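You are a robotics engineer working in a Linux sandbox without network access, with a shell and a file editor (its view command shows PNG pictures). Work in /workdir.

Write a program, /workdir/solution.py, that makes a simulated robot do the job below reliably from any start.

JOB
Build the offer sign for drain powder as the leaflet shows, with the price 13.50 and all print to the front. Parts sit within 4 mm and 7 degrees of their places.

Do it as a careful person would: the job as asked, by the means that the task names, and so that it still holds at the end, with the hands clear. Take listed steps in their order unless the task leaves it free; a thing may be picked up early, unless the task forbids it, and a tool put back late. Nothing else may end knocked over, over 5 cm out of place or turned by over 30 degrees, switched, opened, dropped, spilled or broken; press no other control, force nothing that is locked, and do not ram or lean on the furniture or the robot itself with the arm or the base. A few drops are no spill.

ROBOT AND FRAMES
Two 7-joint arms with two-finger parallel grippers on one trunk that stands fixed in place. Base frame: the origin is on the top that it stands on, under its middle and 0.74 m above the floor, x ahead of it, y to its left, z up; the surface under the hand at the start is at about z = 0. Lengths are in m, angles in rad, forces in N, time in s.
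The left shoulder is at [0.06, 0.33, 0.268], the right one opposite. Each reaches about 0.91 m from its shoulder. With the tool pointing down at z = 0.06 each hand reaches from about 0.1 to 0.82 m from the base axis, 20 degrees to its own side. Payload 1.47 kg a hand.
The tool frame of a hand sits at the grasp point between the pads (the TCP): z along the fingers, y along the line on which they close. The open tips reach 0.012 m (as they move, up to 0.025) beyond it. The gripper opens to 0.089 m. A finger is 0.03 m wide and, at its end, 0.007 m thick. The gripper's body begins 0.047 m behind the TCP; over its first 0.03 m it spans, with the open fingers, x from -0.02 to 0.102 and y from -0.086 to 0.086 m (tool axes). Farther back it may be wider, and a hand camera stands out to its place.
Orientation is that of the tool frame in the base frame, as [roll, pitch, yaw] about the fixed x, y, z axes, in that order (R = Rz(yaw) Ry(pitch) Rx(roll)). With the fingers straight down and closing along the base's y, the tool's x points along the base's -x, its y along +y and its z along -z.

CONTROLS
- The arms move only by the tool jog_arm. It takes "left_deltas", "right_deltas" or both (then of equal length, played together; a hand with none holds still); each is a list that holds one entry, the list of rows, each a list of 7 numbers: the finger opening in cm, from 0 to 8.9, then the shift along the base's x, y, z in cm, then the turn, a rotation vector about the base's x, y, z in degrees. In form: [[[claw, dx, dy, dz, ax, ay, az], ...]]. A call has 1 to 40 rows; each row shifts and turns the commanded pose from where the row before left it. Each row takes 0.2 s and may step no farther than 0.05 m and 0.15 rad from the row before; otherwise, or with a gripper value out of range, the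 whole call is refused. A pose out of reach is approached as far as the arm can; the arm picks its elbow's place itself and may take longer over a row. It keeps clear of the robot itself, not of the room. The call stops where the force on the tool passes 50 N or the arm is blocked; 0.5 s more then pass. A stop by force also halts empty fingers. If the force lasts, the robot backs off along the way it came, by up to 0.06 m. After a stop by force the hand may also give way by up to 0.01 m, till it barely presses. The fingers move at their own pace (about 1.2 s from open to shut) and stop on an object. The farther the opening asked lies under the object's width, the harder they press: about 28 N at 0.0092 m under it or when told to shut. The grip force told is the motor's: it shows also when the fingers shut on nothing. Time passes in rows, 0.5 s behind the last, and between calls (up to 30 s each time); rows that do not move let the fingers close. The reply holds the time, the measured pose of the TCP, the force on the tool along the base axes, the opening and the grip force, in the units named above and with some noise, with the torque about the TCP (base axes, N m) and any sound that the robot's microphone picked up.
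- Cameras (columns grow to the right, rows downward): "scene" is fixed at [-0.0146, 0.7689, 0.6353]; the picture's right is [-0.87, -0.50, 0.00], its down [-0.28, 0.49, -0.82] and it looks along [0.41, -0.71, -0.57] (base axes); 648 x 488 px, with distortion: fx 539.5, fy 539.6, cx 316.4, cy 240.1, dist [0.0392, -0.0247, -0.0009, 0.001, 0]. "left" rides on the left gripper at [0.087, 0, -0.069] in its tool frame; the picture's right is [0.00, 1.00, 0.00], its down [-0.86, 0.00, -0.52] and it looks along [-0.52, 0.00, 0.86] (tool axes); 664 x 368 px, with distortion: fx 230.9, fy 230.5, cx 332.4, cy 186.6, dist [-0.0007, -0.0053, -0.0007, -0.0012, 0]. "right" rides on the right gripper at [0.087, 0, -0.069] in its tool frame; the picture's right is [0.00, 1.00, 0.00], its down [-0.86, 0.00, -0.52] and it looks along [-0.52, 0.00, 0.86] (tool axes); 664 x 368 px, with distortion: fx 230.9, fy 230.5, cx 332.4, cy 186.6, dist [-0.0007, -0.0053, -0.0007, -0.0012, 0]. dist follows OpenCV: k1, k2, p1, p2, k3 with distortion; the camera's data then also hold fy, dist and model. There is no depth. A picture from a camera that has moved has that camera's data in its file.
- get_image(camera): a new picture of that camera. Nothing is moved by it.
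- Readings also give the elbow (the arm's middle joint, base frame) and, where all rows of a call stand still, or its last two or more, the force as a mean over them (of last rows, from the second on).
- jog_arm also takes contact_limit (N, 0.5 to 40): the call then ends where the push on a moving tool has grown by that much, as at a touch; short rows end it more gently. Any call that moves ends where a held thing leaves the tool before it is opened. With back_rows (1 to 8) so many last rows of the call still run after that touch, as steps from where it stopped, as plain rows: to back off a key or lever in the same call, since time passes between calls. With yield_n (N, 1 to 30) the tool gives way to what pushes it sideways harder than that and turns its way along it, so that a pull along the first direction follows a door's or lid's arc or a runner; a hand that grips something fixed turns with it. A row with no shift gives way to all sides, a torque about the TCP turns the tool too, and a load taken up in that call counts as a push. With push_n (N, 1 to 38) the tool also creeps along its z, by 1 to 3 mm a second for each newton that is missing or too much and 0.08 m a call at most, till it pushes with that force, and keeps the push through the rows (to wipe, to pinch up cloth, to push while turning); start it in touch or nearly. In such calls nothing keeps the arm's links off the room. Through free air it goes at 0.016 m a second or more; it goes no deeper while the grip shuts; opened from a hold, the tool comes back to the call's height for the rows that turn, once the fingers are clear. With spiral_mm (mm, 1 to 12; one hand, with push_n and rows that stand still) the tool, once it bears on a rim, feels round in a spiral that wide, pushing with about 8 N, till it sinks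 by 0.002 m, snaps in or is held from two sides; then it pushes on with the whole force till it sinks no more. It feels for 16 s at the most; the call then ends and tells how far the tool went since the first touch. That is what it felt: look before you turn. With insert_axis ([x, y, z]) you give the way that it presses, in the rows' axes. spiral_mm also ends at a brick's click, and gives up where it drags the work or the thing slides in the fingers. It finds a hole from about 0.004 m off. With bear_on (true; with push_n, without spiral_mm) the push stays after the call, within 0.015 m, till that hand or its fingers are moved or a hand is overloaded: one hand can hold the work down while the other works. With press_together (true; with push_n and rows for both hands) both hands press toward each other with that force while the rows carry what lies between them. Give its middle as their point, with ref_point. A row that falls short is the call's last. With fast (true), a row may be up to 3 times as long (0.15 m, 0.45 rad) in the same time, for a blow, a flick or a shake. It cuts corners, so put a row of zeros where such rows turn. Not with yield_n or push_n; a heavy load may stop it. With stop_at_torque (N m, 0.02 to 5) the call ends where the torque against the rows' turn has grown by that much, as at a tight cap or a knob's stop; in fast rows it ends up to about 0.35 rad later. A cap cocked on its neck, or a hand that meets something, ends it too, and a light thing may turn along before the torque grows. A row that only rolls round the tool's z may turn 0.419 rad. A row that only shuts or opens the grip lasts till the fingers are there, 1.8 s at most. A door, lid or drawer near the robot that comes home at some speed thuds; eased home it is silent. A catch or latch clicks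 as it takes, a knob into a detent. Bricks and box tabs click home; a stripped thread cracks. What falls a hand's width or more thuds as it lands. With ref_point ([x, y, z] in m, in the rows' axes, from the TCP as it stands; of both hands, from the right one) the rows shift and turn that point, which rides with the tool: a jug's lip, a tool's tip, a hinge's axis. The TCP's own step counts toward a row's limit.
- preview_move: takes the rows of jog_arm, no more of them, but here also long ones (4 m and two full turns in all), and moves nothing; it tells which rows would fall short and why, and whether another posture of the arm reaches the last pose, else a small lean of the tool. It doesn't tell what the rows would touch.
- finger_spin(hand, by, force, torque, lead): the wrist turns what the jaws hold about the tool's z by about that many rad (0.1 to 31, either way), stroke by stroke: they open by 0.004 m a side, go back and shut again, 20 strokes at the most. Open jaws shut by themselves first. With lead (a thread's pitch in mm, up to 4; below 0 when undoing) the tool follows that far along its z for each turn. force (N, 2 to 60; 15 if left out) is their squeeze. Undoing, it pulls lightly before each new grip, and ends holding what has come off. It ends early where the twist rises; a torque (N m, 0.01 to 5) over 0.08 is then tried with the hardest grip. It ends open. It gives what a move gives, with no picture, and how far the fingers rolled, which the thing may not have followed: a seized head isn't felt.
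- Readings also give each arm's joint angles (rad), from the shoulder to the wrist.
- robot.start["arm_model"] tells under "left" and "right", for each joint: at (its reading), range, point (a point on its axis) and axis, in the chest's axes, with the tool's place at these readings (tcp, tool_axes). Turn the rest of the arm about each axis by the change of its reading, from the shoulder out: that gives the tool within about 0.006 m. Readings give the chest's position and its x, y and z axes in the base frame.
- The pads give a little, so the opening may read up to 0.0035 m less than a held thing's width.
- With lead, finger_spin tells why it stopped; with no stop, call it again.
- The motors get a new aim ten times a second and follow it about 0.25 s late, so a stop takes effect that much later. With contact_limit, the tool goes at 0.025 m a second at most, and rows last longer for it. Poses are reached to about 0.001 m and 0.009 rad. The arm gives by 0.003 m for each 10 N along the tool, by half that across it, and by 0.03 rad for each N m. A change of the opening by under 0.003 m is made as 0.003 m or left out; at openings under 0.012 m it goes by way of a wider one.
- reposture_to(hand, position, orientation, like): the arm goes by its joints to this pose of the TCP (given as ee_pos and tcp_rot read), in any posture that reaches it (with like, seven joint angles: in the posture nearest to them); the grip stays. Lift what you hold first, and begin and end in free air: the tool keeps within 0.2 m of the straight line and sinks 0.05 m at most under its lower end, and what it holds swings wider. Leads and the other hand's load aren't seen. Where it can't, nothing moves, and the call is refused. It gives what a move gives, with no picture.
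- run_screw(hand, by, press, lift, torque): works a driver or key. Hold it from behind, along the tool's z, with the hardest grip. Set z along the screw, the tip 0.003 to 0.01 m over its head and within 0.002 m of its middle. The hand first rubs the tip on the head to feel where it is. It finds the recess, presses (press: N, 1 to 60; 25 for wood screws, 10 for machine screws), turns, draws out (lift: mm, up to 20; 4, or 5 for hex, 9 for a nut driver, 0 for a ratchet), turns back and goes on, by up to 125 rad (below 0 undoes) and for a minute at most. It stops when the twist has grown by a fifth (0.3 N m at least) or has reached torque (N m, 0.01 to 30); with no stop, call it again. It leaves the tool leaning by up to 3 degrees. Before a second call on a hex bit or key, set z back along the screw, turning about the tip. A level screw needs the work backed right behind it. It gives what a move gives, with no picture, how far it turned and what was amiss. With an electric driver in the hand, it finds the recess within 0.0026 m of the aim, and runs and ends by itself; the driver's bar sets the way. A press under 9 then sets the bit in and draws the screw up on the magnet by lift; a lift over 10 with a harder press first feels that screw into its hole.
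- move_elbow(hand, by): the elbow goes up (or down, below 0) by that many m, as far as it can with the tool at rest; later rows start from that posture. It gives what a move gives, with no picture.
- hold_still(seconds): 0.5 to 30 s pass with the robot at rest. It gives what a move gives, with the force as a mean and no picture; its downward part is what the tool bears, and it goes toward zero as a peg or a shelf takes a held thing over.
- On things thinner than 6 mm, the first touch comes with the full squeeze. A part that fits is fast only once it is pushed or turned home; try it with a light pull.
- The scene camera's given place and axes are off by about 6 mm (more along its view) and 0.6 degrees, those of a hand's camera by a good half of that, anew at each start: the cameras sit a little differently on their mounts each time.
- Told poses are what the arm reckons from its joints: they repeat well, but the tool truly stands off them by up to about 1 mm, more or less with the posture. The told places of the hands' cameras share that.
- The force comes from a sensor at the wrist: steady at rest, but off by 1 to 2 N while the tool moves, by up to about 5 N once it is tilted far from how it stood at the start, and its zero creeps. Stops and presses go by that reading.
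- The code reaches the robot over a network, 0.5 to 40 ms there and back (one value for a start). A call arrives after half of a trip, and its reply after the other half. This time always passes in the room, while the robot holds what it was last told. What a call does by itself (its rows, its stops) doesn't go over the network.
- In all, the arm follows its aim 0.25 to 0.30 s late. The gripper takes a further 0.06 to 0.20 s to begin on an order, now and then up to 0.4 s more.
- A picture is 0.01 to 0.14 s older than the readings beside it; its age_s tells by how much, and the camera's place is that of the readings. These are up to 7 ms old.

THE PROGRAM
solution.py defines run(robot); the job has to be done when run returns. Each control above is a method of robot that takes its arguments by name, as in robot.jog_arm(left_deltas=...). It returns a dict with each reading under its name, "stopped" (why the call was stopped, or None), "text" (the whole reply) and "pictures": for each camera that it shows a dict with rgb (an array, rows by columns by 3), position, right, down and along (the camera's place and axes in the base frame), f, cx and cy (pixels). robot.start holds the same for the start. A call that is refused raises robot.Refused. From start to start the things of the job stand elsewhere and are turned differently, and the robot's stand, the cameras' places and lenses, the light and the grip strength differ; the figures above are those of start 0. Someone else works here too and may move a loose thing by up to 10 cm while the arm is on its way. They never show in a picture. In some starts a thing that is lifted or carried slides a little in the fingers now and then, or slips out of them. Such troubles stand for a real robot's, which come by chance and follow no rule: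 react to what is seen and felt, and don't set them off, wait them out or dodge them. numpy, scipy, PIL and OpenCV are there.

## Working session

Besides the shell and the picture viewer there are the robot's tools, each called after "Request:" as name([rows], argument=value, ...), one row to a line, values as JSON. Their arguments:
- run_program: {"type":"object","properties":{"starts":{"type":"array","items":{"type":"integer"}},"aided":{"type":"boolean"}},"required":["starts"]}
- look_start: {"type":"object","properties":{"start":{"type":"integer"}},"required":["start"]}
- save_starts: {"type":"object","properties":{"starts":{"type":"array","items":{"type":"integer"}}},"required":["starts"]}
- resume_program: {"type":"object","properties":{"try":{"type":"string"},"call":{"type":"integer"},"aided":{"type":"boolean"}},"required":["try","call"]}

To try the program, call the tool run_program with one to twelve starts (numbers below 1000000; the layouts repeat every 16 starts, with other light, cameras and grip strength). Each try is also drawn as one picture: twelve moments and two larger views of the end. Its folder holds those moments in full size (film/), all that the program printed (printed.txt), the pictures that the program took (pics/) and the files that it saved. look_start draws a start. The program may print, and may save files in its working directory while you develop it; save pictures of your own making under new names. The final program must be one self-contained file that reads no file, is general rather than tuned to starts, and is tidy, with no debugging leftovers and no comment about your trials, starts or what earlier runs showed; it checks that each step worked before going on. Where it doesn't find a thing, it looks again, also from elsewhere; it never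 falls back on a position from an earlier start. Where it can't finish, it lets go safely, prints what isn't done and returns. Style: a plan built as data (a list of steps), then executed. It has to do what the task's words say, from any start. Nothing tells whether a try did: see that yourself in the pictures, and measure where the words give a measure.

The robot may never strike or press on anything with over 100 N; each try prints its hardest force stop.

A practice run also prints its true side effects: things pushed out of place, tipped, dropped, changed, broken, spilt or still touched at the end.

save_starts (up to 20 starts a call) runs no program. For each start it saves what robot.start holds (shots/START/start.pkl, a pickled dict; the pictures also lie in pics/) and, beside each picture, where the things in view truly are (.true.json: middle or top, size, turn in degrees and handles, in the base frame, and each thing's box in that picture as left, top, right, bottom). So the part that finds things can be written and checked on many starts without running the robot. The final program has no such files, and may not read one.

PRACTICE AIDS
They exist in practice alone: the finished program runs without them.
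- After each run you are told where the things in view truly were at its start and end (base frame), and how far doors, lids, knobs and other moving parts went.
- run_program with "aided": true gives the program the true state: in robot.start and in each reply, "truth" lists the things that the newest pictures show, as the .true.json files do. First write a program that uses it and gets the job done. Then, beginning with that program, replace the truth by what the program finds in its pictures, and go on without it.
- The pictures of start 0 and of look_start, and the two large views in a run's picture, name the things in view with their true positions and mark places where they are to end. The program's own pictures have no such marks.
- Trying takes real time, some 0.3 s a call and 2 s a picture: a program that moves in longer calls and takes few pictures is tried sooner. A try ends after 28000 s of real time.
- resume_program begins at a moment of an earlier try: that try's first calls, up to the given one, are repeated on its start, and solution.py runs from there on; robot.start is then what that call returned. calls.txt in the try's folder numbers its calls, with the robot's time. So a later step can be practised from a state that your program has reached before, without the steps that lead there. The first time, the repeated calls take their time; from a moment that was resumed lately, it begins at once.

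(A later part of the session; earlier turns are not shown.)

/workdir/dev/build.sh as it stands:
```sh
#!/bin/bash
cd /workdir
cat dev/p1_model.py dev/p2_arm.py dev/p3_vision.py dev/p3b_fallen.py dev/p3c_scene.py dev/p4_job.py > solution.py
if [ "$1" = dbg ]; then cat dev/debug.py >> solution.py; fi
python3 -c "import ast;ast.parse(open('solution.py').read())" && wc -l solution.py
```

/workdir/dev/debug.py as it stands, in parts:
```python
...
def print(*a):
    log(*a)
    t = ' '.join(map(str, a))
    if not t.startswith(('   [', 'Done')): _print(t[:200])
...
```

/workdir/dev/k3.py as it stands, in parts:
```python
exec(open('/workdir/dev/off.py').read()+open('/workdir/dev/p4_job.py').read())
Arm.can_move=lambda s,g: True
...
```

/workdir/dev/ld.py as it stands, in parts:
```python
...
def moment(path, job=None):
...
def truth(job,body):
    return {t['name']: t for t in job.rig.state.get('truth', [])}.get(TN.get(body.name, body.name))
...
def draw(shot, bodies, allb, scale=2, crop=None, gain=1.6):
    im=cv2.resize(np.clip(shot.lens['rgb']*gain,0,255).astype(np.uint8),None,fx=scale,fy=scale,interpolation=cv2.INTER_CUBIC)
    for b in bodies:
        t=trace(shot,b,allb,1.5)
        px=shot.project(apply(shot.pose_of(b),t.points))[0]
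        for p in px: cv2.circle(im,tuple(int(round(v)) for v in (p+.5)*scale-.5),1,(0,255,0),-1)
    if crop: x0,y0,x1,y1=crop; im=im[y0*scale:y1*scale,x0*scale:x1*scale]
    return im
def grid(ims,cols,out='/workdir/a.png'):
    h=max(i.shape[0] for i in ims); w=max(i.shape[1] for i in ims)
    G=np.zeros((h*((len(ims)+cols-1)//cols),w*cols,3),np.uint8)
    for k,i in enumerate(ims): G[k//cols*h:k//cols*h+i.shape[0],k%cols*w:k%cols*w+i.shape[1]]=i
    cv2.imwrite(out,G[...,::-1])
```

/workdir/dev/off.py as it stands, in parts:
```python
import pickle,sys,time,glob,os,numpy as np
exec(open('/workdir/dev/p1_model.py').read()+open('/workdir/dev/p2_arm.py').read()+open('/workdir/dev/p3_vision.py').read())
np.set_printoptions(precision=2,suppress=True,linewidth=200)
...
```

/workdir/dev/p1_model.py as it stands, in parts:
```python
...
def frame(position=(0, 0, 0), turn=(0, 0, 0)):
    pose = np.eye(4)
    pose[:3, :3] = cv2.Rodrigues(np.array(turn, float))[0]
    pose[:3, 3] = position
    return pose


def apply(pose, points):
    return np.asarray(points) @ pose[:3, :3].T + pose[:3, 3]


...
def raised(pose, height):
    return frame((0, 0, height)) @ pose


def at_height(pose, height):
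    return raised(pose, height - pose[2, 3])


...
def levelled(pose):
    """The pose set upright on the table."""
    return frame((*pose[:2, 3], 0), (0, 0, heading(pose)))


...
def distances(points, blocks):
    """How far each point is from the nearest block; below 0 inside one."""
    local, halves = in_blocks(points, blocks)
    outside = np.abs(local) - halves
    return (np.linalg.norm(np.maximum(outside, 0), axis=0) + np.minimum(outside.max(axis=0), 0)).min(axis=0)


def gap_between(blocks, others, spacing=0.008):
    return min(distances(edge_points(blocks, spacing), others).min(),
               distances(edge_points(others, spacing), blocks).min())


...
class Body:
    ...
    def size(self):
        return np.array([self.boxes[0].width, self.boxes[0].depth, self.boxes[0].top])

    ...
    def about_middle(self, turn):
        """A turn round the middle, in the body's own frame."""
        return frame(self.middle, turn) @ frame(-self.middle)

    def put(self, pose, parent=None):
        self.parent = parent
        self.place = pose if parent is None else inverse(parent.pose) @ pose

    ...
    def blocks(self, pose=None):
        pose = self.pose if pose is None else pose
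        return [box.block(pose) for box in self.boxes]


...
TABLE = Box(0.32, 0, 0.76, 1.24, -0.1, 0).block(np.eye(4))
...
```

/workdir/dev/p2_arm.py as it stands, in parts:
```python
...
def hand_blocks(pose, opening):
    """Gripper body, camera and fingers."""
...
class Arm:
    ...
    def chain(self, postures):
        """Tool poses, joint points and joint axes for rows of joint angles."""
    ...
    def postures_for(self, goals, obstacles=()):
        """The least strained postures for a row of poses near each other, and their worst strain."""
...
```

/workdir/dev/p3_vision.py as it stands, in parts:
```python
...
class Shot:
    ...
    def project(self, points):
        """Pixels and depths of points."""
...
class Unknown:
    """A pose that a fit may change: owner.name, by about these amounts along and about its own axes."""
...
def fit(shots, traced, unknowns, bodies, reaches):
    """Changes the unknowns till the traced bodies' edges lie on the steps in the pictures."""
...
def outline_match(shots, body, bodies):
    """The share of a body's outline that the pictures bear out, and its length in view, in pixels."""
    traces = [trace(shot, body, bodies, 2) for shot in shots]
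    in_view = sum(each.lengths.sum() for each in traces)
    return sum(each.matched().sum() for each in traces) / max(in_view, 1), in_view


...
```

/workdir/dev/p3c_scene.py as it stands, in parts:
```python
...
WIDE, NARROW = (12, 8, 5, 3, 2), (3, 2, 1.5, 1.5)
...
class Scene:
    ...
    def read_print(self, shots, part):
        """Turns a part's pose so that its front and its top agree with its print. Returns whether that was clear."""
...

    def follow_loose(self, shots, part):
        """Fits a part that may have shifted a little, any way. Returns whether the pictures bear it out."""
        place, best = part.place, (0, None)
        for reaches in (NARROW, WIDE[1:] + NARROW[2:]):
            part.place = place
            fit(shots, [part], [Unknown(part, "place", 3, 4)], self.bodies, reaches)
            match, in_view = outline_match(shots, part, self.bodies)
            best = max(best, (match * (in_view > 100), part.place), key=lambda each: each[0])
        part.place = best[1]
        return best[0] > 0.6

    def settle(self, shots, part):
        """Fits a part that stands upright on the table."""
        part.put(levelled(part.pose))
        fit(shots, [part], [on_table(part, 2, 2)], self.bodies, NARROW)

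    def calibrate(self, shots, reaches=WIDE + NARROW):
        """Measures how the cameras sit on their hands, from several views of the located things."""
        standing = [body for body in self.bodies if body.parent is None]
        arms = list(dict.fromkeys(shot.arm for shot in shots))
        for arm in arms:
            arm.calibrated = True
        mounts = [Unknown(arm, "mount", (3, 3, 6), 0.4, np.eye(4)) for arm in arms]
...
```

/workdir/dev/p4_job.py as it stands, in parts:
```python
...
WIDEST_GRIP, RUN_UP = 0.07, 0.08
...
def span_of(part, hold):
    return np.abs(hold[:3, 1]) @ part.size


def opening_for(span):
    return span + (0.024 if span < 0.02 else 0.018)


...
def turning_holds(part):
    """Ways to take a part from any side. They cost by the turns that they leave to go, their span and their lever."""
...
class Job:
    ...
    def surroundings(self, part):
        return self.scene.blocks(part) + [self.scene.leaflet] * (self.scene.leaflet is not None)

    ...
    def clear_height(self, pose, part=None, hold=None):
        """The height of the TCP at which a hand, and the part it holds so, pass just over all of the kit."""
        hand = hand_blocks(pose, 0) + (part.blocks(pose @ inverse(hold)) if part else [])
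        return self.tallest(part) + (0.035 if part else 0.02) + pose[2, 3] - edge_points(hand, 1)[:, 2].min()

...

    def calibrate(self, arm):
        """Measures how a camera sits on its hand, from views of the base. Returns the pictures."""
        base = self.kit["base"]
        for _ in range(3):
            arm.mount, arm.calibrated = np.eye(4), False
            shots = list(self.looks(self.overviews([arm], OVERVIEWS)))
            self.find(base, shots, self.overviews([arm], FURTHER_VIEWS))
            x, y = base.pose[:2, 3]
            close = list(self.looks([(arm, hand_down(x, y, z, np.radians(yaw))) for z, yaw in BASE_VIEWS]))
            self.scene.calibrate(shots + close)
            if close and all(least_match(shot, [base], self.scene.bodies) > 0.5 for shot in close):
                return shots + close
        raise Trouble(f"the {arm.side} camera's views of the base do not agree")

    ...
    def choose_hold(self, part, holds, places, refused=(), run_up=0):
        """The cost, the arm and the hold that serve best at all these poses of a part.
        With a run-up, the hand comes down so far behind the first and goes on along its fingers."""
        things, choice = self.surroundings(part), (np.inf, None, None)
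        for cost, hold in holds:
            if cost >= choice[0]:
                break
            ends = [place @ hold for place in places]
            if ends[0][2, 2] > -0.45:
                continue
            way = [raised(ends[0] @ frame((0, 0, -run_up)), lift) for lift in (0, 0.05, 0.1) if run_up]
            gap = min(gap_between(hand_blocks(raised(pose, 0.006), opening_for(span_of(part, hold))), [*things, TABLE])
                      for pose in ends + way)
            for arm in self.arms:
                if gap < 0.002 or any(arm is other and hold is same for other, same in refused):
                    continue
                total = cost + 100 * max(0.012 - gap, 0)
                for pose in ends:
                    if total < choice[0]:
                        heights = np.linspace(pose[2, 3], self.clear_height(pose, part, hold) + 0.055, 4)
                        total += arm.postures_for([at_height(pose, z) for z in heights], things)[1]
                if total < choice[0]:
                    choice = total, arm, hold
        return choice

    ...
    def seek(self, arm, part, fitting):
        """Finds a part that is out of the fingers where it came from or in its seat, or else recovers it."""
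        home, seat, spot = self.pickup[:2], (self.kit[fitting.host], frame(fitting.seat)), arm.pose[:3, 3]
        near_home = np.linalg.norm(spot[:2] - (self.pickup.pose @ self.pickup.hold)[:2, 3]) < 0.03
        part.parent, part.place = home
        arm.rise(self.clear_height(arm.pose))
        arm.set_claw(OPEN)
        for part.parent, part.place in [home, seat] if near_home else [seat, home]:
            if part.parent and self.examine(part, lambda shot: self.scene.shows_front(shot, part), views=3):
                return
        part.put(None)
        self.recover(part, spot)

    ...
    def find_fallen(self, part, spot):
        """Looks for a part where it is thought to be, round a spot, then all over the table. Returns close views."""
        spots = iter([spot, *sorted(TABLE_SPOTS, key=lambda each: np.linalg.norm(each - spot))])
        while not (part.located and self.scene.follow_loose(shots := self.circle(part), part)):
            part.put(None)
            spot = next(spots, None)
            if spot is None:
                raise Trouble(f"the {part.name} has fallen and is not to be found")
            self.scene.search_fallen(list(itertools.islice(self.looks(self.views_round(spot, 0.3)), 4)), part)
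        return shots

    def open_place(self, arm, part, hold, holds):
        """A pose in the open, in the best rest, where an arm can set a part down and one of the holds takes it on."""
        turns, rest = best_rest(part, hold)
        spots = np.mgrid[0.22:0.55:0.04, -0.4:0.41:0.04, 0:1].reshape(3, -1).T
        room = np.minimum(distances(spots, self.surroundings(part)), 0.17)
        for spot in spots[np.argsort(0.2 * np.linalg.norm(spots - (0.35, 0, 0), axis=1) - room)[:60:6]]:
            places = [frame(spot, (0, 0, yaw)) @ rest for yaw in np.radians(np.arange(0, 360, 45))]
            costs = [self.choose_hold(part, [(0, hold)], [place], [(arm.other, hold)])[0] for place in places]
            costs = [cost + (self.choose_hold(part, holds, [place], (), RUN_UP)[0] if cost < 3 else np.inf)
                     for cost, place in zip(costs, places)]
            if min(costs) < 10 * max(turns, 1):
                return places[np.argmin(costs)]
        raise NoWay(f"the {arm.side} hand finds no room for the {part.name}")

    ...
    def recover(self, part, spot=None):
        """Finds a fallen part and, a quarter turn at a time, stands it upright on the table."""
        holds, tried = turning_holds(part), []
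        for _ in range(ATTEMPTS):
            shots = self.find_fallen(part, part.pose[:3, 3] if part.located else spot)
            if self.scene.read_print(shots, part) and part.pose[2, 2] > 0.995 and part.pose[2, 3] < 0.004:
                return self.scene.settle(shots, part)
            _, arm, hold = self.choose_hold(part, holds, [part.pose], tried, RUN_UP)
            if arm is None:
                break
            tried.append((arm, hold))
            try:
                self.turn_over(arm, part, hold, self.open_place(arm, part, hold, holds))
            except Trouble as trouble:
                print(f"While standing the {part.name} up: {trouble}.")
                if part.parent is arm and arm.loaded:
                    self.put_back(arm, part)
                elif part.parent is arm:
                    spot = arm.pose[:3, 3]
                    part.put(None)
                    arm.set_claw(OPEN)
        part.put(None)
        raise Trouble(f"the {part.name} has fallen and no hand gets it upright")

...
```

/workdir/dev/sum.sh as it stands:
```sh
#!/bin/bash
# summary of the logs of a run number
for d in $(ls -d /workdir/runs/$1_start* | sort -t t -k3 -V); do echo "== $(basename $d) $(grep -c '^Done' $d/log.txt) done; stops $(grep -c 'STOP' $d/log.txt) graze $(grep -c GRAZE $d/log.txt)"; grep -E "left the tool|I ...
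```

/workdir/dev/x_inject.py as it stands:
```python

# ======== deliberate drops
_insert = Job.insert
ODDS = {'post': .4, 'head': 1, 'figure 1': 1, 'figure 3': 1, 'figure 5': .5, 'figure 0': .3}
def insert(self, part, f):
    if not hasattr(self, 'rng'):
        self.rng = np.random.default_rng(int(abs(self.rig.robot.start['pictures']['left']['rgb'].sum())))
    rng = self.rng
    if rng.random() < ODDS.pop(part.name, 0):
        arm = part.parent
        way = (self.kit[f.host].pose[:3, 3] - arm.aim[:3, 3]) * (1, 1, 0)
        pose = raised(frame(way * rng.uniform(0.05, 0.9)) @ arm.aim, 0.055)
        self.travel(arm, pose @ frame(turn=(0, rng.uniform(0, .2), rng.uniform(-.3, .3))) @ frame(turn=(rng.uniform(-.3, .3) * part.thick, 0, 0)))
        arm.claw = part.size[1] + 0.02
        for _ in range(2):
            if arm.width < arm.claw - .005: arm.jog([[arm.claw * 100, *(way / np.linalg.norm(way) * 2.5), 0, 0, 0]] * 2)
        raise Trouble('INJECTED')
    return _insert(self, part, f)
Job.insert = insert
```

Request:
run_program(starts=[8,9], aided=true)

```text
start 8: the program ran to its end; ended at 651 s after 470 calls; force stops 0; side effects: none; picture: runs/033_start8/film.png
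truly, at the start (base frame, m): sign post middle [0.188, 0.201, 0.066], turned -97.0 degrees; sign head middle [0.083, -0.141, 0.02], turned 11.0 degrees; figure one tile middle [0.366, 0.261, 0.038], turned -88.0 degrees; figure three tile middle [0.364, 0.315, 0.038], turned -88.0 degrees; figure five tile middle [0.293, 0.339, 0.038], turned -88.0 degrees; figure zero tile middle [0.299, 0.177, 0.038], turned -88.0 degrees; offer card middle [0.335, -0.263, 0.067], turned -106.0 degrees; drain powder card middle [0.292, -0.157, 0.036], turned -106.0 degrees; leaflet middle [0.51, 0.058, 0.133], turned -91.0 degrees; figure eight tile middle [0.295, 0.285, 0.038], turned -88.0 degrees; figure seven tile middle [0.368, 0.207, 0.038], turned -88.0 degrees; figure two tile middle [0.297, 0.231, 0.038], turned -88.0 degrees; figure holder middle [0.331, 0.26, 0.009], turned -88.0 degrees; card holder middle [0.309, -0.225, 0.011], turned -106.0 degrees; sign base middle [0.22, 0.05, 0.021], turned -90.0 degrees; post holder middle [0.188, 0.201, 0.015], turned -97.0 degrees
truly, at the end (base frame, m): sign post middle [0.232, 0.05, 0.074], turned -90.0 degrees; sign head middle [0.54, -0.321, 0.086], turned 45.0 degrees; figure one tile middle [0.366, 0.261, 0.038], turned -88.0 degrees; figure three tile middle [0.364, 0.315, 0.038], turned -88.0 degrees; figure five tile middle [0.293, 0.339, 0.038], turned -88.0 degrees; figure zero tile middle [0.299, 0.177, 0.038], turned -88.0 degrees; offer card middle [0.336, -0.263, 0.067], turned -107.0 degrees; drain powder card middle [0.179, 0.05, 0.04], turned -90.0 degrees
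While fitting the head: INJECTED.
While standing the head up: the right arm does not reach there.
While standing the head up: the right arm does not reach there.
While standing the head up: the right arm does not reach there.
While standing the head up: the right arm does not reach there.
While standing the head up: the right arm does not reach there.
While standing the head up: the right arm does not reach there.
While standing the head up: the right arm does not reach there.
While standing the head up: the right arm does not reach there.
While standing the head up: the right arm does not reach there.
Stopped: the head has fallen and no hand gets it upright. Not done: fit the head, fit the figure 1, fit the figure 3, fit the figure 5, fit the figure 0, fit the offer card, check the sign.

start 9: the program ran to its end; ended at 284 s after 208 calls; force stops 0; side effects: none; picture: runs/033_start9/film.png
truly, at the start (base frame, m): sign post middle [0.155, 0.059, 0.066], turned -72.0 degrees; sign head middle [0.149, -0.103, 0.02], turned 93.0 degrees; figure one tile middle [0.353, 0.316, 0.038], turned -103.0 degrees; figure three tile middle [0.365, 0.368, 0.038], turned -103.0 degrees; figure five tile middle [0.303, 0.411, 0.038], turned -103.0 degrees; figure zero tile middle [0.266, 0.253, 0.038], turned -103.0 degrees; offer card middle [0.463, -0.264, 0.067], turned -86.0 degrees; drain powder card middle [0.388, -0.179, 0.036], turned -86.0 degrees; figure seven tile middle [0.34, 0.263, 0.038], turned -103.0 degrees; sign base middle [0.32, 0.0, 0.021], turned -90.0 degrees; figure two tile middle [0.278, 0.306, 0.038], turned -103.0 degrees; figure eight tile middle [0.291, 0.358, 0.038], turned -103.0 degrees; figure holder middle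 [0.319, 0.324, 0.009], turned -103.0 degrees; card holder middle [0.427, -0.237, 0.011], turned -86.0 degrees; floor cleaner card middle [0.396, -0.299, 0.036], turned -86.0 degrees; leaflet middle [0.646, 0.114, 0.133], turned -91.0 degrees
truly, at the end (base frame, m): sign post middle [0.264, 0.151, 0.006], turned 97.0 degrees; sign head middle [0.149, -0.103, 0.02], turned 93.0 degrees; figure one tile middle [0.353, 0.316, 0.038], turned -103.0 degrees; figure three tile middle [0.365, 0.368, 0.038], turned -103.0 degrees; figure five tile middle [0.303, 0.411, 0.038], turned -103.0 degrees; figure zero tile middle [0.266, 0.253, 0.038], turned -103.0 degrees; offer card middle [0.463, -0.264, 0.067], turned -86.0 degrees; drain powder card middle [0.28, 0.0, 0.04], turned -90.0 degrees
While fitting the post: INJECTED.
Stopped: the post has fallen and no hand gets it upright. Not done: fit the post, fit the head, fit the figure 1, fit the figure 3, fit the figure 5, fit the figure 0, fit the offer card, check the si
```

```bash
cd /workdir; dev/sum.sh 033 170 | awk '!(/follow_loose REC True/ && NR>24)' | head -48; dev/sum.sh 033 170 | tail -8
```

```text
== 033_start8 3 done; stops 5 graze 12
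While fitting the head: INJECTED.
   [175] shows False head 0.37 head err [ 42.8 182.2 117. ] yaw 69.0 tilt 90
   [178] shows False head 0.20 head err [ 42.6 182.2 117. ] yaw 69.0 tilt 90
   [181] shows False head 0.09 head err [ 42.4 182.5 117.1] yaw 69.0 tilt 90
   [193] search_fallen REC head at [ 189.5 -131.6   16.1] up [0. 1. 0.] err [ 0.5  0.4 -0.9] tilt 88/90
   [222] follow_loose REC True 4 shots 0.99
   [222] read_print REC True 1.26 head at [ 189.  -130.6   17. ] up [ 0. -1.  0.] err [ 0.   1.4 -0. ] tilt 90/90
   [222] turn_over REC left w40 pitch 45>45 to [ 540. -320.   86.] up [1. 0. 0.]
   [252] put_back PUTBACK [ 525.9 -334.1]
   [280] follow_loose REC True 4 shots 1.00
   [280] read_print REC True 1.03 head at [ 539.3 -319.8   85.8] up [ 1. -0.  0.] err [-0.7  1.2 -0.2] tilt 90/90
   [280] turn_over REC right w34 pitch 45>45 to [ 540. -320.   20.] up [0. 0. 1.]
While standing the head up: the right arm does not reach there.
   [302] follow_loose REC True 4 shots 1.00
   [302] read_print REC True 0.99 head at [ 539.3 -319.8   85.8] up [ 1. -0.  0.] err [-0.7  1.2 -0.2] tilt 90/90
   [302] turn_over REC right w34 pitch 45>45 to [ 540. -320.   20.] up [0. 0. 1.]
While standing the head up: the right arm does not reach there.
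   [324] follow_loose REC True 4 shots 1.00
   [324] read_print REC True 1.01 head at [ 539.4 -319.9   86. ] up [1. 0. 0.] err [-0.6  1.1  0. ] tilt 90/90
   [324] turn_over REC right w34 pitch 45>45 to [ 540. -320.   20.] up [0. 0. 1.]
While standing the head up: the right arm does not reach there.
   [346] follow_loose REC True 4 shots 1.00
   [346] read_print REC True 1.03 head at [ 539.2 -319.9   85.6] up [ 1. -0.  0.] err [-0.8  1.1 -0.4] tilt 90/90
   [346] turn_over REC right w34 pitch 30>60 to [ 540. -320.   20.] up [0. 0. 1.]
While standing the head up: the right arm does not reach there.
   [369] read_print REC True 1.03 head at [ 539.3 -319.8   85.7] up [ 1. -0.  0.] err [-0.7  1.2 -0.3] tilt 90/90
   [369] turn_over REC right w34 pitch 45>45 to [ 540. -320.   20.] up [0. 0. 1.]
While standing the head up: the right arm does not reach there.
   [391] read_print REC True 0.98 head at [ 539.2 -319.8   85.9] up [ 1. -0.  0.] err [-0.8  1.2 -0.1] tilt 90/90
   [391] turn_over REC right w34 pitch 45>45 to [ 540. -320.   20.] up [0. 0. 1.]
While standing the head up: the right arm does not reach there.
   [413] read_print REC True 0.97 head at [ 539.2 -319.9   85.8] up [ 1. -0.  0.] err [-0.8  1.1 -0.2] tilt 90/90
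   [413] turn_over REC right w34 pitch 30>60 to [ 540. -320.   20.] up [0. 0. 1.]
While standing the head up: the right arm does not reach there.
   [436] read_print REC True 1.03 head at [ 539.2 -319.9   85.9] up [ 1. -0. -0.] err [-0.8  1.1 -0.1] tilt 90/90
   [436] turn_over REC right w34 pitch 30>60 to [ 540. -320.   20.] up [0. 0. 1.]
While standing the head up: the right arm does not reach there.
   [459] read_print REC True 1.01 head at [ 539.2 -319.8   85.8] up [1. 0. 0.] err [-0.8  1.2 -0.2] tilt 90/90
   [459] turn_over REC right w34 pitch 30>60 to [ 540. -320.   20.] up [0. 0. 1.]
While standing the head up: the right arm does not reach there.
Stopped: the head has fallen and no hand gets it upright. Not done: fit the head, fit the figure 1, fit the figure 3, fit the figure 5, fit the figure 0, fit the offer ca
== 033_start9 2 done; stops 3 graze 0
While fitting the post: INJECTED.
   [143] shows False post 0.19 post err [  67.3 -151.    68.1] yaw -7.1 tilt 90
   [148] shows False post 0.10 post err [  67.1 -151.4   68.4] yaw -7.1 tilt 90
   [153] shows False post 0.17 post err [  67.1 -150.5   68.4] yaw -7.0 tilt 90
   [158] shows False post 0.21 post err [-109.7  -92.7   59.9] yaw 11.4 tilt 90
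   [153] shows False post 0.17 post err [  67.1 -150.5   68.4] yaw -7.0 tilt 90
   [158] shows False post 0.21 post err [-109.7  -92.7   59.9] yaw 11.4 tilt 90
   [163] shows False post 0.19 post err [-110.1  -91.7   60. ] yaw 11.4 tilt 90
   [167] shows False post 0.21 post err [-109.4  -92.6   60. ] yaw 11.7 tilt 90
   [179] search_fallen REC post at [264.1 150.8  18.8] up [-0.9 -0.4  0. ] err [ 0.1 -0.2 12.8] tilt 90/90
   [199] follow_loose REC True 4 shots 0.70
   [199] read_print REC True 0.00 post at [264.5 151.2  11.7] up [-0.9  0.5  0. ] err [0.5 0.2 5.7] tilt 90/90
Stopped: the post has fallen and no hand gets it upright. Not done: fit the post, fit the head, fit the figure 1, fit the figure 3, fit the figure 5, fit the figure 0, fi
```

```bash
cd /workdir; cat > dev/w1.py <<'E'
# w1.py RUNDIR partname n n n : crops round the part with its outline at the pose of the last moment
exec(open('/workdir/dev/ld.py').read())
def crops(shots,part,job,r=45,z=4):
    ims=[]
    for s in shots:
        p=s.project(apply(part.pose,part.middle))[0]; x,y=int(np.clip(p[0],r,664-r)),int(np.clip(p[1],r,368-r))
        ims.append(draw(s,[part],job.scene.bodies,z,(x-r,y-r,x+r,y+r),1.2)[::-1,::-1])
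    return ims
def last_shots(d,n,k=4):
    fs=[f for f in sorted(glob.glob(d+'/s*.pkl'),key=lambda f:int(os.path.basename(f)[1:-4])) if int(os.path.basename(f)[1:-4])<=n][-k:]
    job=None; shots=[]
    for f in fs: job,s=moment(f,job); shots.append(s)
    return job,shots
if __name__=='__main__':
    job,shots=last_shots(sys.argv[1],int(sys.argv[3])); part=job.kit[sys.argv[2]]
    print(truth(job,part)); job.scene.follow_loose(shots,part); grid(crops(shots,part,job,60 if part.size.max()>.1 else 40,3 if part.size.max()>.1 else 4),4)
E
python3 dev/w1.py runs/033_start9 post 199
```

```text
{'name': 'sign post', 'centre': [0.264, 0.151, 0.006], 'size': [0.02, 0.012, 0.12], 'yaw': 97.0, 'tilt': 90, 'foot_top_z': [0.0, 0.012]}
```

View /workdir/a.png

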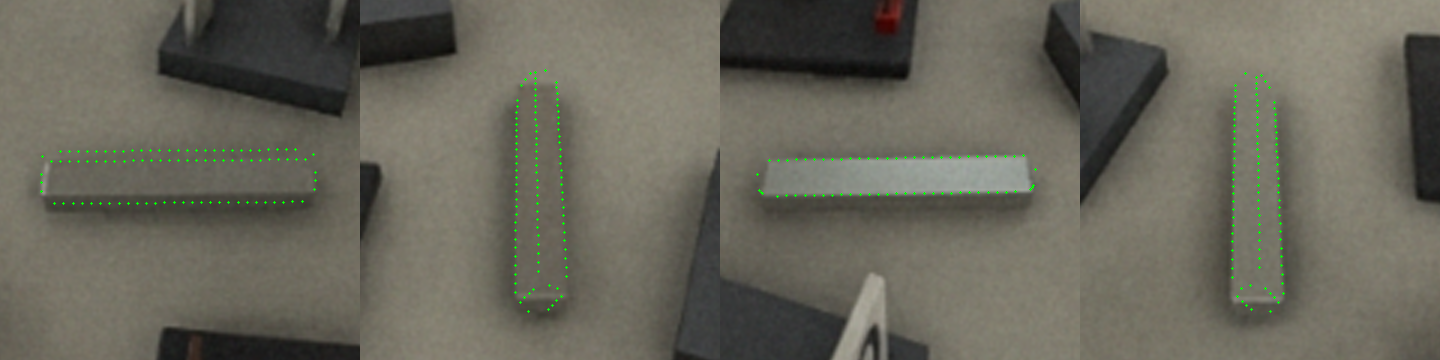

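```bash
cd /workdir; cat > dev/ed.py <<'E'
A='/workdir/dev/p2_arm.py'; J='/workdir/dev/p4_job.py'; S='/workdir/dev/p3c_scene.py'; V='/workdir/dev/p3_vision.py'; M='/workdir/dev/p1_model.py'; F='/workdir/dev/p3b_fallen.py'; D='/workdir/dev/debug.py'
def sub(path, old, new):
    s=open(path).read(); assert s.count(old)==1, (path, old, s.count(old))
    open(path,'w').write(s.replace(old,new))
def between(path, a, b, new):
    s=open(path).read(); i=s.index(a); j=s.index(b,i); open(path,'w').write(s[:i]+new+s[j:])
E
python3 - <<'E'
exec(open('/workdir/dev/ed.py').read())
between(S,"    def follow_loose(","    def calibrate(",'''    def follow_loose(self, shots, part):
        """Fits a part that has shifted a little, lying squarely on something or leaning.
        Returns whether the pictures bear it out."""
        middle, up = apply(part.pose, part.middle), part.pose[2, :3]
        plumb = np.linspace(middle, middle * (1, 1, 0), 200)
        floor = plumb[distances(plumb, [*self.blocks(part), TABLE]) < 1e-5][0, 2]
        guesses = [(part.pose, 3, 4, 0.08)]
        for axis in np.eye(3)[np.abs(up) > 0.3]:
            square = part.about_middle(Rotation.align_vectors([up], [axis * np.sign(up)])[0].as_rotvec())
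            pose = raised(part.pose @ square, floor + axis @ part.size / 2 - middle[2])
            guesses.append((pose, 3 - 2.7 * axis, 4 * axis, 0))
        best, best_pose = 0.55, None
        for (pose, millimetres, degrees, doubt), reaches in itertools.product(guesses, (NARROW, WIDE[1:] + NARROW[2:])):
            part.put(pose)
            fit(shots, [part], [Unknown(part, "place", millimetres, degrees)], self.bodies, reaches)
            match, in_view = outline_match(shots, part, self.bodies)
            if in_view > 100 and match - doubt > best:
                best, best_pose = match - doubt, part.pose
        part.put(best_pose)
        return part.located

''')
sub(J,"return self.scene.settle(shots, part)","return part.put(levelled(part.pose))")
sub(J,"            part.put(None)\n            spot = next(spots, None)","            spot = next(spots, None)")
between(J,"            way = [raised(ends[0]","                if total < choice[0]:\n                    choice",'''            ways = []
            for end in ends:
                start = end @ frame((0, 0, -run_up))
                heights = np.linspace(start[2, 3], self.clear_height(end, part, hold) + 0.055, 4)
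                ways.append([end] * (run_up > 0) + [at_height(start, z) for z in heights])
            gap = min(gap_between(hand_blocks(raised(pose, 0.006), opening_for(span_of(part, hold))), [*things, TABLE])
                      for pose in (ways[0] if run_up else ends))
            for arm in self.arms:
                if gap < 0.002 or any(arm is other and hold is same for other, same in refused):
                    continue
                total = cost + 100 * max(0.012 - gap, 0)
                for way in ways:
                    if total < choice[0]:
                        total += arm.postures_for(way, things)[1]
''')
sub(J,"self.surroundings(part)), 0.17)","self.surroundings(part)), 0.13)")
sub(J,"np.argsort(0.2 * np.linalg.norm(spots - (0.35, 0, 0), axis=1) - room)[:60:6]","np.argsort(0.25 * np.linalg.norm(spots - (0.33, 0, 0), axis=1) - room)[:60:4]")
E
sed -n '/def choose_hold/,/return choice/p' dev/p4_job.py;  python3 dev/w1.py runs/033_start9 post 199
```

```text
    def choose_hold(self, part, holds, places, refused=(), run_up=0):
        """The cost, the arm and the hold that serve best at all these poses of a part.
        With a run-up, the hand comes down so far behind the first and goes on along its fingers."""
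        things, choice = self.surroundings(part), (np.inf, None, None)
        for cost, hold in holds:
            if cost >= choice[0]:
                break
            ends = [place @ hold for place in places]
            if ends[0][2, 2] > -0.45:
                continue
            ways = []
            for end in ends:
                start = end @ frame((0, 0, -run_up))
                heights = np.linspace(start[2, 3], self.clear_height(end, part, hold) + 0.055, 4)
                ways.append([end] * (run_up > 0) + [at_height(start, z) for z in heights])
            gap = min(gap_between(hand_blocks(raised(pose, 0.006), opening_for(span_of(part, hold))), [*things, TABLE])
                      for pose in (ways[0] if run_up else ends))
            for arm in self.arms:
                if gap < 0.002 or any(arm is other and hold is same for other, same in refused):
                    continue
                total = cost + 100 * max(0.012 - gap, 0)
                for way in ways:
                    if total < choice[0]:
                        total += arm.postures_for(way, things)[1]
                if total < choice[0]:
                    choice = total, arm, hold
        return choice
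{'name': 'sign post', 'centre': [0.264, 0.151, 0.006], 'size': [0.02, 0.012, 0.12], 'yaw': 97.0, 'tilt': 90, 'foot_top_z': [0.0, 0.012]}
```

View /workdir/a.png

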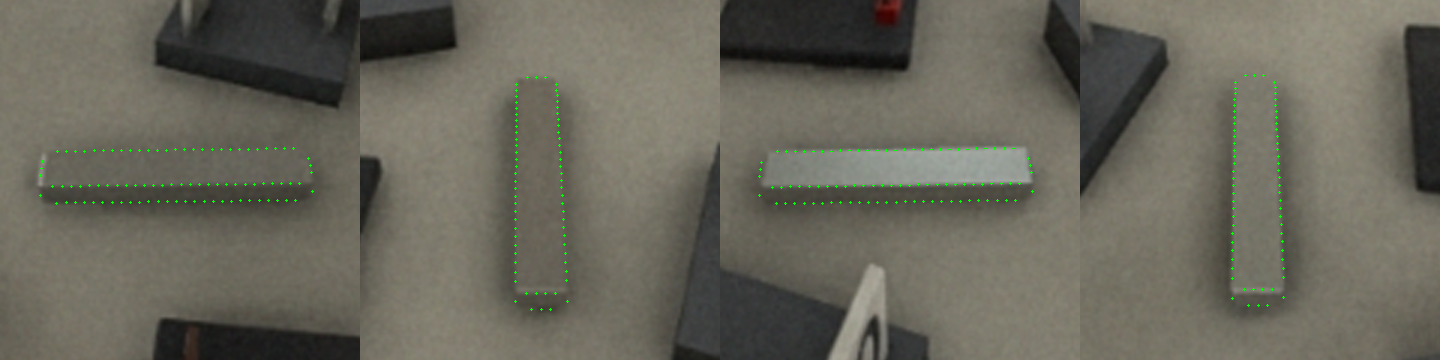

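```bash
cd /workdir; dev/build.sh dbg; cat dev/x_inject.py >> solution.py
```

```text
1906 solution.py
```

Request:
run_program(starts=[8,9], aided=true)

```text
start 8: the program ran to its end; ended at 728 s after 479 calls; force stops 0; side effects: none; picture: runs/034_start8/film.png
truly, at the start (base frame, m): sign post middle [0.188, 0.201, 0.066], turned -97.0 degrees; sign head middle [0.083, -0.141, 0.02], turned 11.0 degrees; figure one tile middle [0.366, 0.261, 0.038], turned -88.0 degrees; figure three tile middle [0.364, 0.315, 0.038], turned -88.0 degrees; figure five tile middle [0.293, 0.339, 0.038], turned -88.0 degrees; figure zero tile middle [0.299, 0.177, 0.038], turned -88.0 degrees; offer card middle [0.335, -0.263, 0.067], turned -106.0 degrees; drain powder card middle [0.292, -0.157, 0.036], turned -106.0 degrees; leaflet middle [0.51, 0.058, 0.133], turned -91.0 degrees; figure eight tile middle [0.295, 0.285, 0.038], turned -88.0 degrees; figure seven tile middle [0.368, 0.207, 0.038], turned -88.0 degrees; figure two tile middle [0.297, 0.231, 0.038], turned -88.0 degrees; figure holder middle [0.331, 0.26, 0.009], turned -88.0 degrees; card holder middle [0.309, -0.225, 0.011], turned -106.0 degrees; sign base middle [0.22, 0.05, 0.021], turned -90.0 degrees; post holder middle [0.188, 0.201, 0.015], turned -97.0 degrees
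truly, at the end (base frame, m): sign post middle [0.232, 0.05, 0.074], turned -90.0 degrees; sign head middle [0.232, 0.05, 0.134], turned -90.0 degrees; figure one tile middle [0.282, 0.143, 0.014], turned 87.0 degrees; figure three tile middle [0.364, 0.315, 0.038], turned -88.0 degrees; figure five tile middle [0.293, 0.339, 0.038], turned -88.0 degrees; figure zero tile middle [0.299, 0.177, 0.038], turned -88.0 degrees; offer card middle [0.335, -0.263, 0.067], turned -106.0 degrees; drain powder card middle [0.179, 0.05, 0.04], turned -90.0 degrees
While fitting the head: INJECTED.
While fitting the figure 1: INJECTED.
Stopped: the figure 1 has fallen and no hand gets it upright. Not done: fit the figure 1, fit the figure 3, fit the figure 5, fit the figure 0, fit the offer card, check the sign.

start 9: the program ran to its end; ended at 1157 s after 703 calls; force stops 0; side effects: none; picture: runs/034_start9/film.png
truly, at the start (base frame, m): sign post middle [0.155, 0.059, 0.066], turned -72.0 degrees; sign head middle [0.149, -0.103, 0.02], turned 93.0 degrees; figure one tile middle [0.353, 0.316, 0.038], turned -103.0 degrees; figure three tile middle [0.365, 0.368, 0.038], turned -103.0 degrees; figure five tile middle [0.303, 0.411, 0.038], turned -103.0 degrees; figure zero tile middle [0.266, 0.253, 0.038], turned -103.0 degrees; offer card middle [0.463, -0.264, 0.067], turned -86.0 degrees; drain powder card middle [0.388, -0.179, 0.036], turned -86.0 degrees; figure seven tile middle [0.34, 0.263, 0.038], turned -103.0 degrees; sign base middle [0.32, 0.0, 0.021], turned -90.0 degrees; figure two tile middle [0.278, 0.306, 0.038], turned -103.0 degrees; figure eight tile middle [0.291, 0.358, 0.038], turned -103.0 degrees; figure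 holder middle [0.319, 0.324, 0.009], turned -103.0 degrees; card holder middle [0.427, -0.237, 0.011], turned -86.0 degrees; floor cleaner card middle [0.396, -0.299, 0.036], turned -86.0 degrees; leaflet middle [0.646, 0.114, 0.133], turned -91.0 degrees
truly, at the end (base frame, m): sign post middle [0.332, 0.0, 0.074], turned -90.0 degrees; sign head middle [0.219, -0.2, 0.086], turned 90.0 degrees; figure one tile middle [0.353, 0.316, 0.038], turned -103.0 degrees; figure three tile middle [0.365, 0.368, 0.038], turned -103.0 degrees; figure five tile middle [0.303, 0.411, 0.038], turned -103.0 degrees; figure zero tile middle [0.266, 0.253, 0.038], turned -103.0 degrees; offer card middle [0.463, -0.264, 0.067], turned -86.0 degrees; drain powder card middle [0.281, 0.0, 0.04], turned -90.0 degrees
While fitting the post: the post slid in the fingers as it was lifted.
While fitting the post: INJECTED.
While standing the post up: the right arm finds no way: it found no way there; nothing moved.
While fitting the post: the right arm finds no way: it found no way there; nothing moved.
While fitting the head: INJECTED.
While standing the head up: the left arm finds no way: it found no way there; nothing moved.
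While fitting the head: the left arm finds no way: it found no way there; nothing moved.
While fitting the head: the base was not where it had been.
While fitting the head: the base was not where it had been.
While fitting the head: the base was not where it had been.
While fitting the head: the base was not where it had been.
While fitting the head: the base was not where it had been.
While fitting the head: the base was not where it had been.
While fitting the head: the base was not where it had been.
While fitting the head: the base was not where it had been.
Stopped: it failed 10 times. Not done: fit the head, fit the figure 1, fit the figure 3, fit the figure 5, fit the figure 0, fit the offer card, check the sign.
```

```bash
cd /workdir; dev/sum.sh 034 150 | grep -vE "shows False|follow_loose REC True|PUTBACK|SEEK" | head -70
```

```text
== 034_start8 4 done; stops 8 graze 7
While fitting the head: INJECTED.
   [193] search_fallen REC head at [227.9 -84.4  19.3] up [0. 0. 1.] err [-0.1  0.6 -0.7] tilt 0/180
   [221] read_print REC True 0.54 head at [227.8 -83.7  20.2] up [ 0. -0. -1.] err [-0.2  1.3  0.2] tilt 180/180
   [221] turn_over REC left w34 pitch 45>45 to [340.   0.  86.] up [1. 0. 0.]
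   [281] read_print REC True 0.55 head at [339.8   0.8  86.2] up [1. 0. 0.] err [-0.2  0.8  0.2] tilt 90/90
   [281] turn_over REC right w34 pitch 45>45 to [340.   0.  20.] up [0. 0. 1.]
   [323] read_print REC True 0.66 head at [339.6   0.7  20. ] up [-0. -0.  1.] err [-0.4  0.7  0. ] tilt 0/0
While fitting the figure 1: INJECTED.
   [445] search_fallen REC figure 1 at [281.1 143.3  15. ] up [ 0.7  0.7 -0.1] err [-0.9  0.3  1. ] tilt 94/90
   [466] read_print REC True 0.33 figure 1 at [281.6 143.5  14. ] up [ 0.7 -0.7  0. ] err [-0.4  0.5  0. ] tilt 89/90
Stopped: the figure 1 has fallen and no hand gets it upright. Not done: fit the figure 1, fit the figure 3, fit the figure 5, fit the figure 0, fit th
== 034_start9 3 done; stops 6 graze 0
While fitting the post: the post slid in the fingers as it was lifted.
While fitting the post: INJECTED.
   [198] search_fallen REC post at [212.8 -55.7   6.5] up [ 0.1  1.  -0. ] err [-0.2  0.3  0.5] tilt 91/90
   [229] read_print REC True 0.00 post at [211.8 -55.7   6. ] up [0. 1. 0.] err [-1.2  0.3 -0. ] tilt 90/90
   [229] turn_over REC right w20 pitch 45>45 to [ 260. -280.   60.] up [0. 0. 1.]
   [243] NOWAY right [ 260.  -256.1  284.4] [ 0.  -0.7 -0.7] the right arm finds no way: it found no way there; nothing moved [ 236.8 -111.5  284.7]
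While standing the post up: the right arm finds no way: it found no way there; nothing moved.
   [244] NOWAY right [ 260.  -256.1  284.4] [ 0.  -0.7 -0.7] the right arm finds no way: it found no way there; nothing moved [ 236.8 -111.5  284.7]
While fitting the post: the right arm finds no way: it found no way there; nothing moved.
While fitting the head: INJECTED.
   [321] search_fallen REC head at [214.3 -66.1  16.9] up [-0.  1. -0.] err [-0.7 -0.1 -0.1] tilt 90/90
   [341] read_print REC False 0.00 head at [214.4 -66.3  16.9] up [-0.  1.  0.] err [-0.6 -0.3 -0.1] tilt 90/90
   [341] turn_over REC left w40 pitch 45>45 to [ 220. -200.   86.] up [1. 0. 0.]
   [363] NOWAY left [ 232.7 -200.   314.5] [-0.7 -0.  -0.7] the left arm finds no way: it found no way there; nothing moved [ 213.4 -125.7  307.2]
While standing the head up: the left arm finds no way: it found no way there; nothing moved.
   [365] NOWAY left [ 232.7 -200.   314.5] [-0.7 -0.  -0.7] the left arm finds no way: it found no way there; nothing moved [ 213.  -123.6  314.6]
While fitting the head: the left arm finds no way: it found no way there; nothing moved.
   [369] follow False base by [0. 0. 0.] 0.00 base err [-1.1  0.1  0.2] yaw -0.0 tilt 0 | post err [-1.4  0.3  0.2] yaw -0.1 tilt 0 |
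   [376] search False base 0.08 base err [-1.1  0.1  0.2] yaw -0.0 tilt 0
   [379] search False base 0.08 base err [-1.1  0.1  0.2] yaw -0.0 tilt 0
   [382] search False base 0.00 base err [-1.1  0.1  0.2] yaw -0.0 tilt 0
While fitting the head: the base was not where it had been.
   [409] follow False base by [0. 0. 0.] 0.00 base err [-0.7  0.6  0. ] yaw -0.1 tilt 0 | post err [-0.9  0.8 -0. ] yaw -0.2 tilt 0 |
   [416] search False base 0.12 base err [-0.7  0.6  0. ] yaw -0.1 tilt 0
   [419] search False base 0.12 base err [-0.7  0.6  0. ] yaw -0.1 tilt 0
   [422] search False base 0.00 base err [-0.7  0.6  0. ] yaw -0.1 tilt 0
While fitting the head: the base was not where it had been.
   [449] follow False base by [0. 0. 0.] 0.00 base err [-0.1  0.4  0. ] yaw -0.1 tilt 0 | post err [-0.4  0.7 -0. ] yaw -0.1 tilt 0 |
   [456] search False base 0.04 base err [-0.1  0.4  0. ] yaw -0.1 tilt 0
   [459] search False base 0.04 base err [-0.1  0.4  0. ] yaw -0.1 tilt 0
   [462] search False base 0.00 base err [-0.1  0.4  0. ] yaw -0.1 tilt 0
While fitting the head: the base was not where it had been.
   [489] follow False base by [0. 0. 0.] 0.00 base err [-0.6  0.5  0. ] yaw -0.5 tilt 0 | post err [-0.8  0.6 -0. ] yaw -0.5 tilt 0 |
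   [496] search False base 0.10 base err [-0.6  0.5  0. ] yaw -0.5 tilt 0
   [499] search False base 0.10 base err [-0.6  0.5  0. ] yaw -0.5 tilt 0
   [502] search False base 0.00 base err [-0.6  0.5  0. ] yaw -0.5 tilt 0
While fitting the head: the base was not where it had been.
   [529] follow False base by [0. 0. 0.] 0.00 base err [-0.   0.8  0. ] yaw -0.1 tilt 0 | post err [-0.3  1.  -0. ] yaw -0.2 tilt 0 |
   [536] search False base 0.14 base err [-0.   0.8  0. ] yaw -0.1 tilt 0
   [539] search False base 0.14 base err [-0.   0.8  0. ] yaw -0.1 tilt 0
   [542] search False base 0.00 base err [-0.   0.8  0. ] yaw -0.1 tilt 0
While fitting the head: the base was not where it had been.
   [569] follow False base by [0. 0. 0.] 0.00 base err [-0.8  0.5  0. ] yaw -0.3 tilt 0 | post err [-1.1  0.7 -0. ] yaw -0.4 tilt 0 |
   [576] search False base 0.18 base err [-0.8  0.5  0. ] yaw -0.3 tilt 0
   [579] search False base 0.18 base err [-0.8  0.5  0. ] yaw -0.3 tilt 0
   [582] search False base 0.00 base err [-0.8  0.5  0. ] yaw -0.3 tilt 0
While fitting the head: the base was not where it had been.
   [609] follow False base by [0. 0. 0.] 0.00 base err [-0.8  0.4  0. ] yaw -0.5 tilt 0 | post err [-1.1  0.5 -0. ] yaw -0.6 tilt 0 |
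   [616] search False base 0.08 base err [-0.8  0.4  0. ] yaw -0.5 tilt 0
   [619] search False base 0.08 base err [-0.8  0.4  0. ] yaw -0.5 tilt 0
   [622] search False base 0.00 base err [-0.8  0.4  0. ] yaw -0.5 tilt 0
While fitting the head: the base was not where it had been.
   [649] follow False base by [0. 0. 0.] 0.00 base err [-0.4  0.3  0. ] yaw 0.2 tilt 0 | post err [-0.6  0.5 -0. ] yaw 0.2 tilt 0 |
   [656] search False base 0.24 base err [-0.4  0.3  0. ] yaw 0.2 tilt 0
   [659] search False base 0.24 base err [-0.4  0.3  0. ] yaw 0.2 tilt 0
   [662] search False base 0.03 base err [-0.4  0.3  0. ] yaw 0.2 tilt 0
While fitting the head: the base was not where it had been.
```

```bash
cd /workdir; grep -E "^ *(24[0-6]|36[0-6])\b" runs/034_start9/calls.txt | cut -c1-420; ls runs/034_start9/*.pkl | sed 's/.*\///' | tr '\n' ' ' | cut -c1-400
```

```text
240 341.2 s jog_arm
241 343.1 s jog_arm
242 344.5 s jog_arm
243 345.2 s jog_arm
244 348.8 s jog_arm
245 350.8 s jog_arm
246 354.6 s reposture_to
360 535.2 s jog_arm
361 537.1 s jog_arm
362 537.8 s jog_arm
363 541.5 s jog_arm
364 543.6 s jog_arm
365 545.0 s jog_arm
366 547.0 s reposture_to
s011.pkl s014.pkl s018.pkl s024.pkl s030.pkl s044.pkl s047.pkl s051.pkl s057.pkl s063.pkl s069.pkl s082.pkl s085.pkl s089.pkl s091.pkl s097.pkl s100.pkl s107.pkl s113.pkl s116.pkl s120.pkl s122.pkl s131.pkl s134.pkl s138.pkl s140.pkl s160.pkl s165.pkl s170.pkl s175.pkl s180.pkl s185.pkl s189.pkl s192.pkl s195.pkl s198.pkl s213.pkl s219.pkl s224.pkl s229.pkl s248.pkl s251.pkl s258.pkl s273.pkl s276
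```

```bash
cd /workdir; cat > /tmp/v.py <<'E'
__name__='x'
exec(open('/workdir/dev/w1.py').read())
np.set_printoptions(precision=2)
for n,name,side,here,there in [(229,'post','right',(.2368,-.1115,.2847),(.26,-.2561,.2844)),(341,'head','left',(.213,-.1236,.3146),(.2327,-.2,.3145))]:
    job,shots=last_shots('runs/034_start9',n); part=job.kit[name]; job.scene.follow_loose(shots,part); job.scene.read_print(shots,part)
    holds=turning_holds(part); c,arm,hold=job.choose_hold(part,holds,[part.pose],[],RUN_UP); place=job.open_place(arm,part,hold,holds)
    a=part.pose@hold; a[:3,3]=here; b=place@hold; b[:3,3]=there
    qa=arm.postures_for([a])[0][0]; qb=arm.postures_for([b])[0][0]; print(arm.side,qa,qb,sep='\n')
    T=arm.chain(np.linspace(qa,qb,7))[0]; print(T[:,:3,3].T); print(T[:,2,2])
print(arm.limits.T)
E
python3 /tmp/v.py
```

```text
right
[ 0.26 -0.78  0.    2.67  0.78  1.45 -1.91]
[ 0.92 -0.49  0.    2.42 -0.46  1.85 -0.63]
[[ 0.24  0.21  0.19  0.19  0.21  0.23  0.26]
 [-0.11 -0.13 -0.16 -0.19 -0.22 -0.25 -0.26]
 [ 0.28  0.26  0.25  0.24  0.24  0.26  0.28]]
[-0.71 -0.81 -0.88 -0.9  -0.88 -0.81 -0.71]
left
[ 1.36  0.97  0.    0.39 -0.28  2.53  2.74]
[0.97 0.63 0.   1.04 0.66 1.91 1.05]
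[[ 0.21  0.22  0.22  0.22  0.22  0.22  0.23]
 [-0.12 -0.13 -0.14 -0.16 -0.17 -0.18 -0.2 ]
 [ 0.31  0.3   0.29  0.29  0.29  0.3   0.31]]
[-0.71 -0.76 -0.8  -0.81 -0.81 -0.77 -0.71]
[[-3.05 -2.02 -3.05 -0.05 -3.05 -1.66 -3.05]
 [ 3.05  2.06  3.05  3.16  3.05  3.11  3.05]]
```

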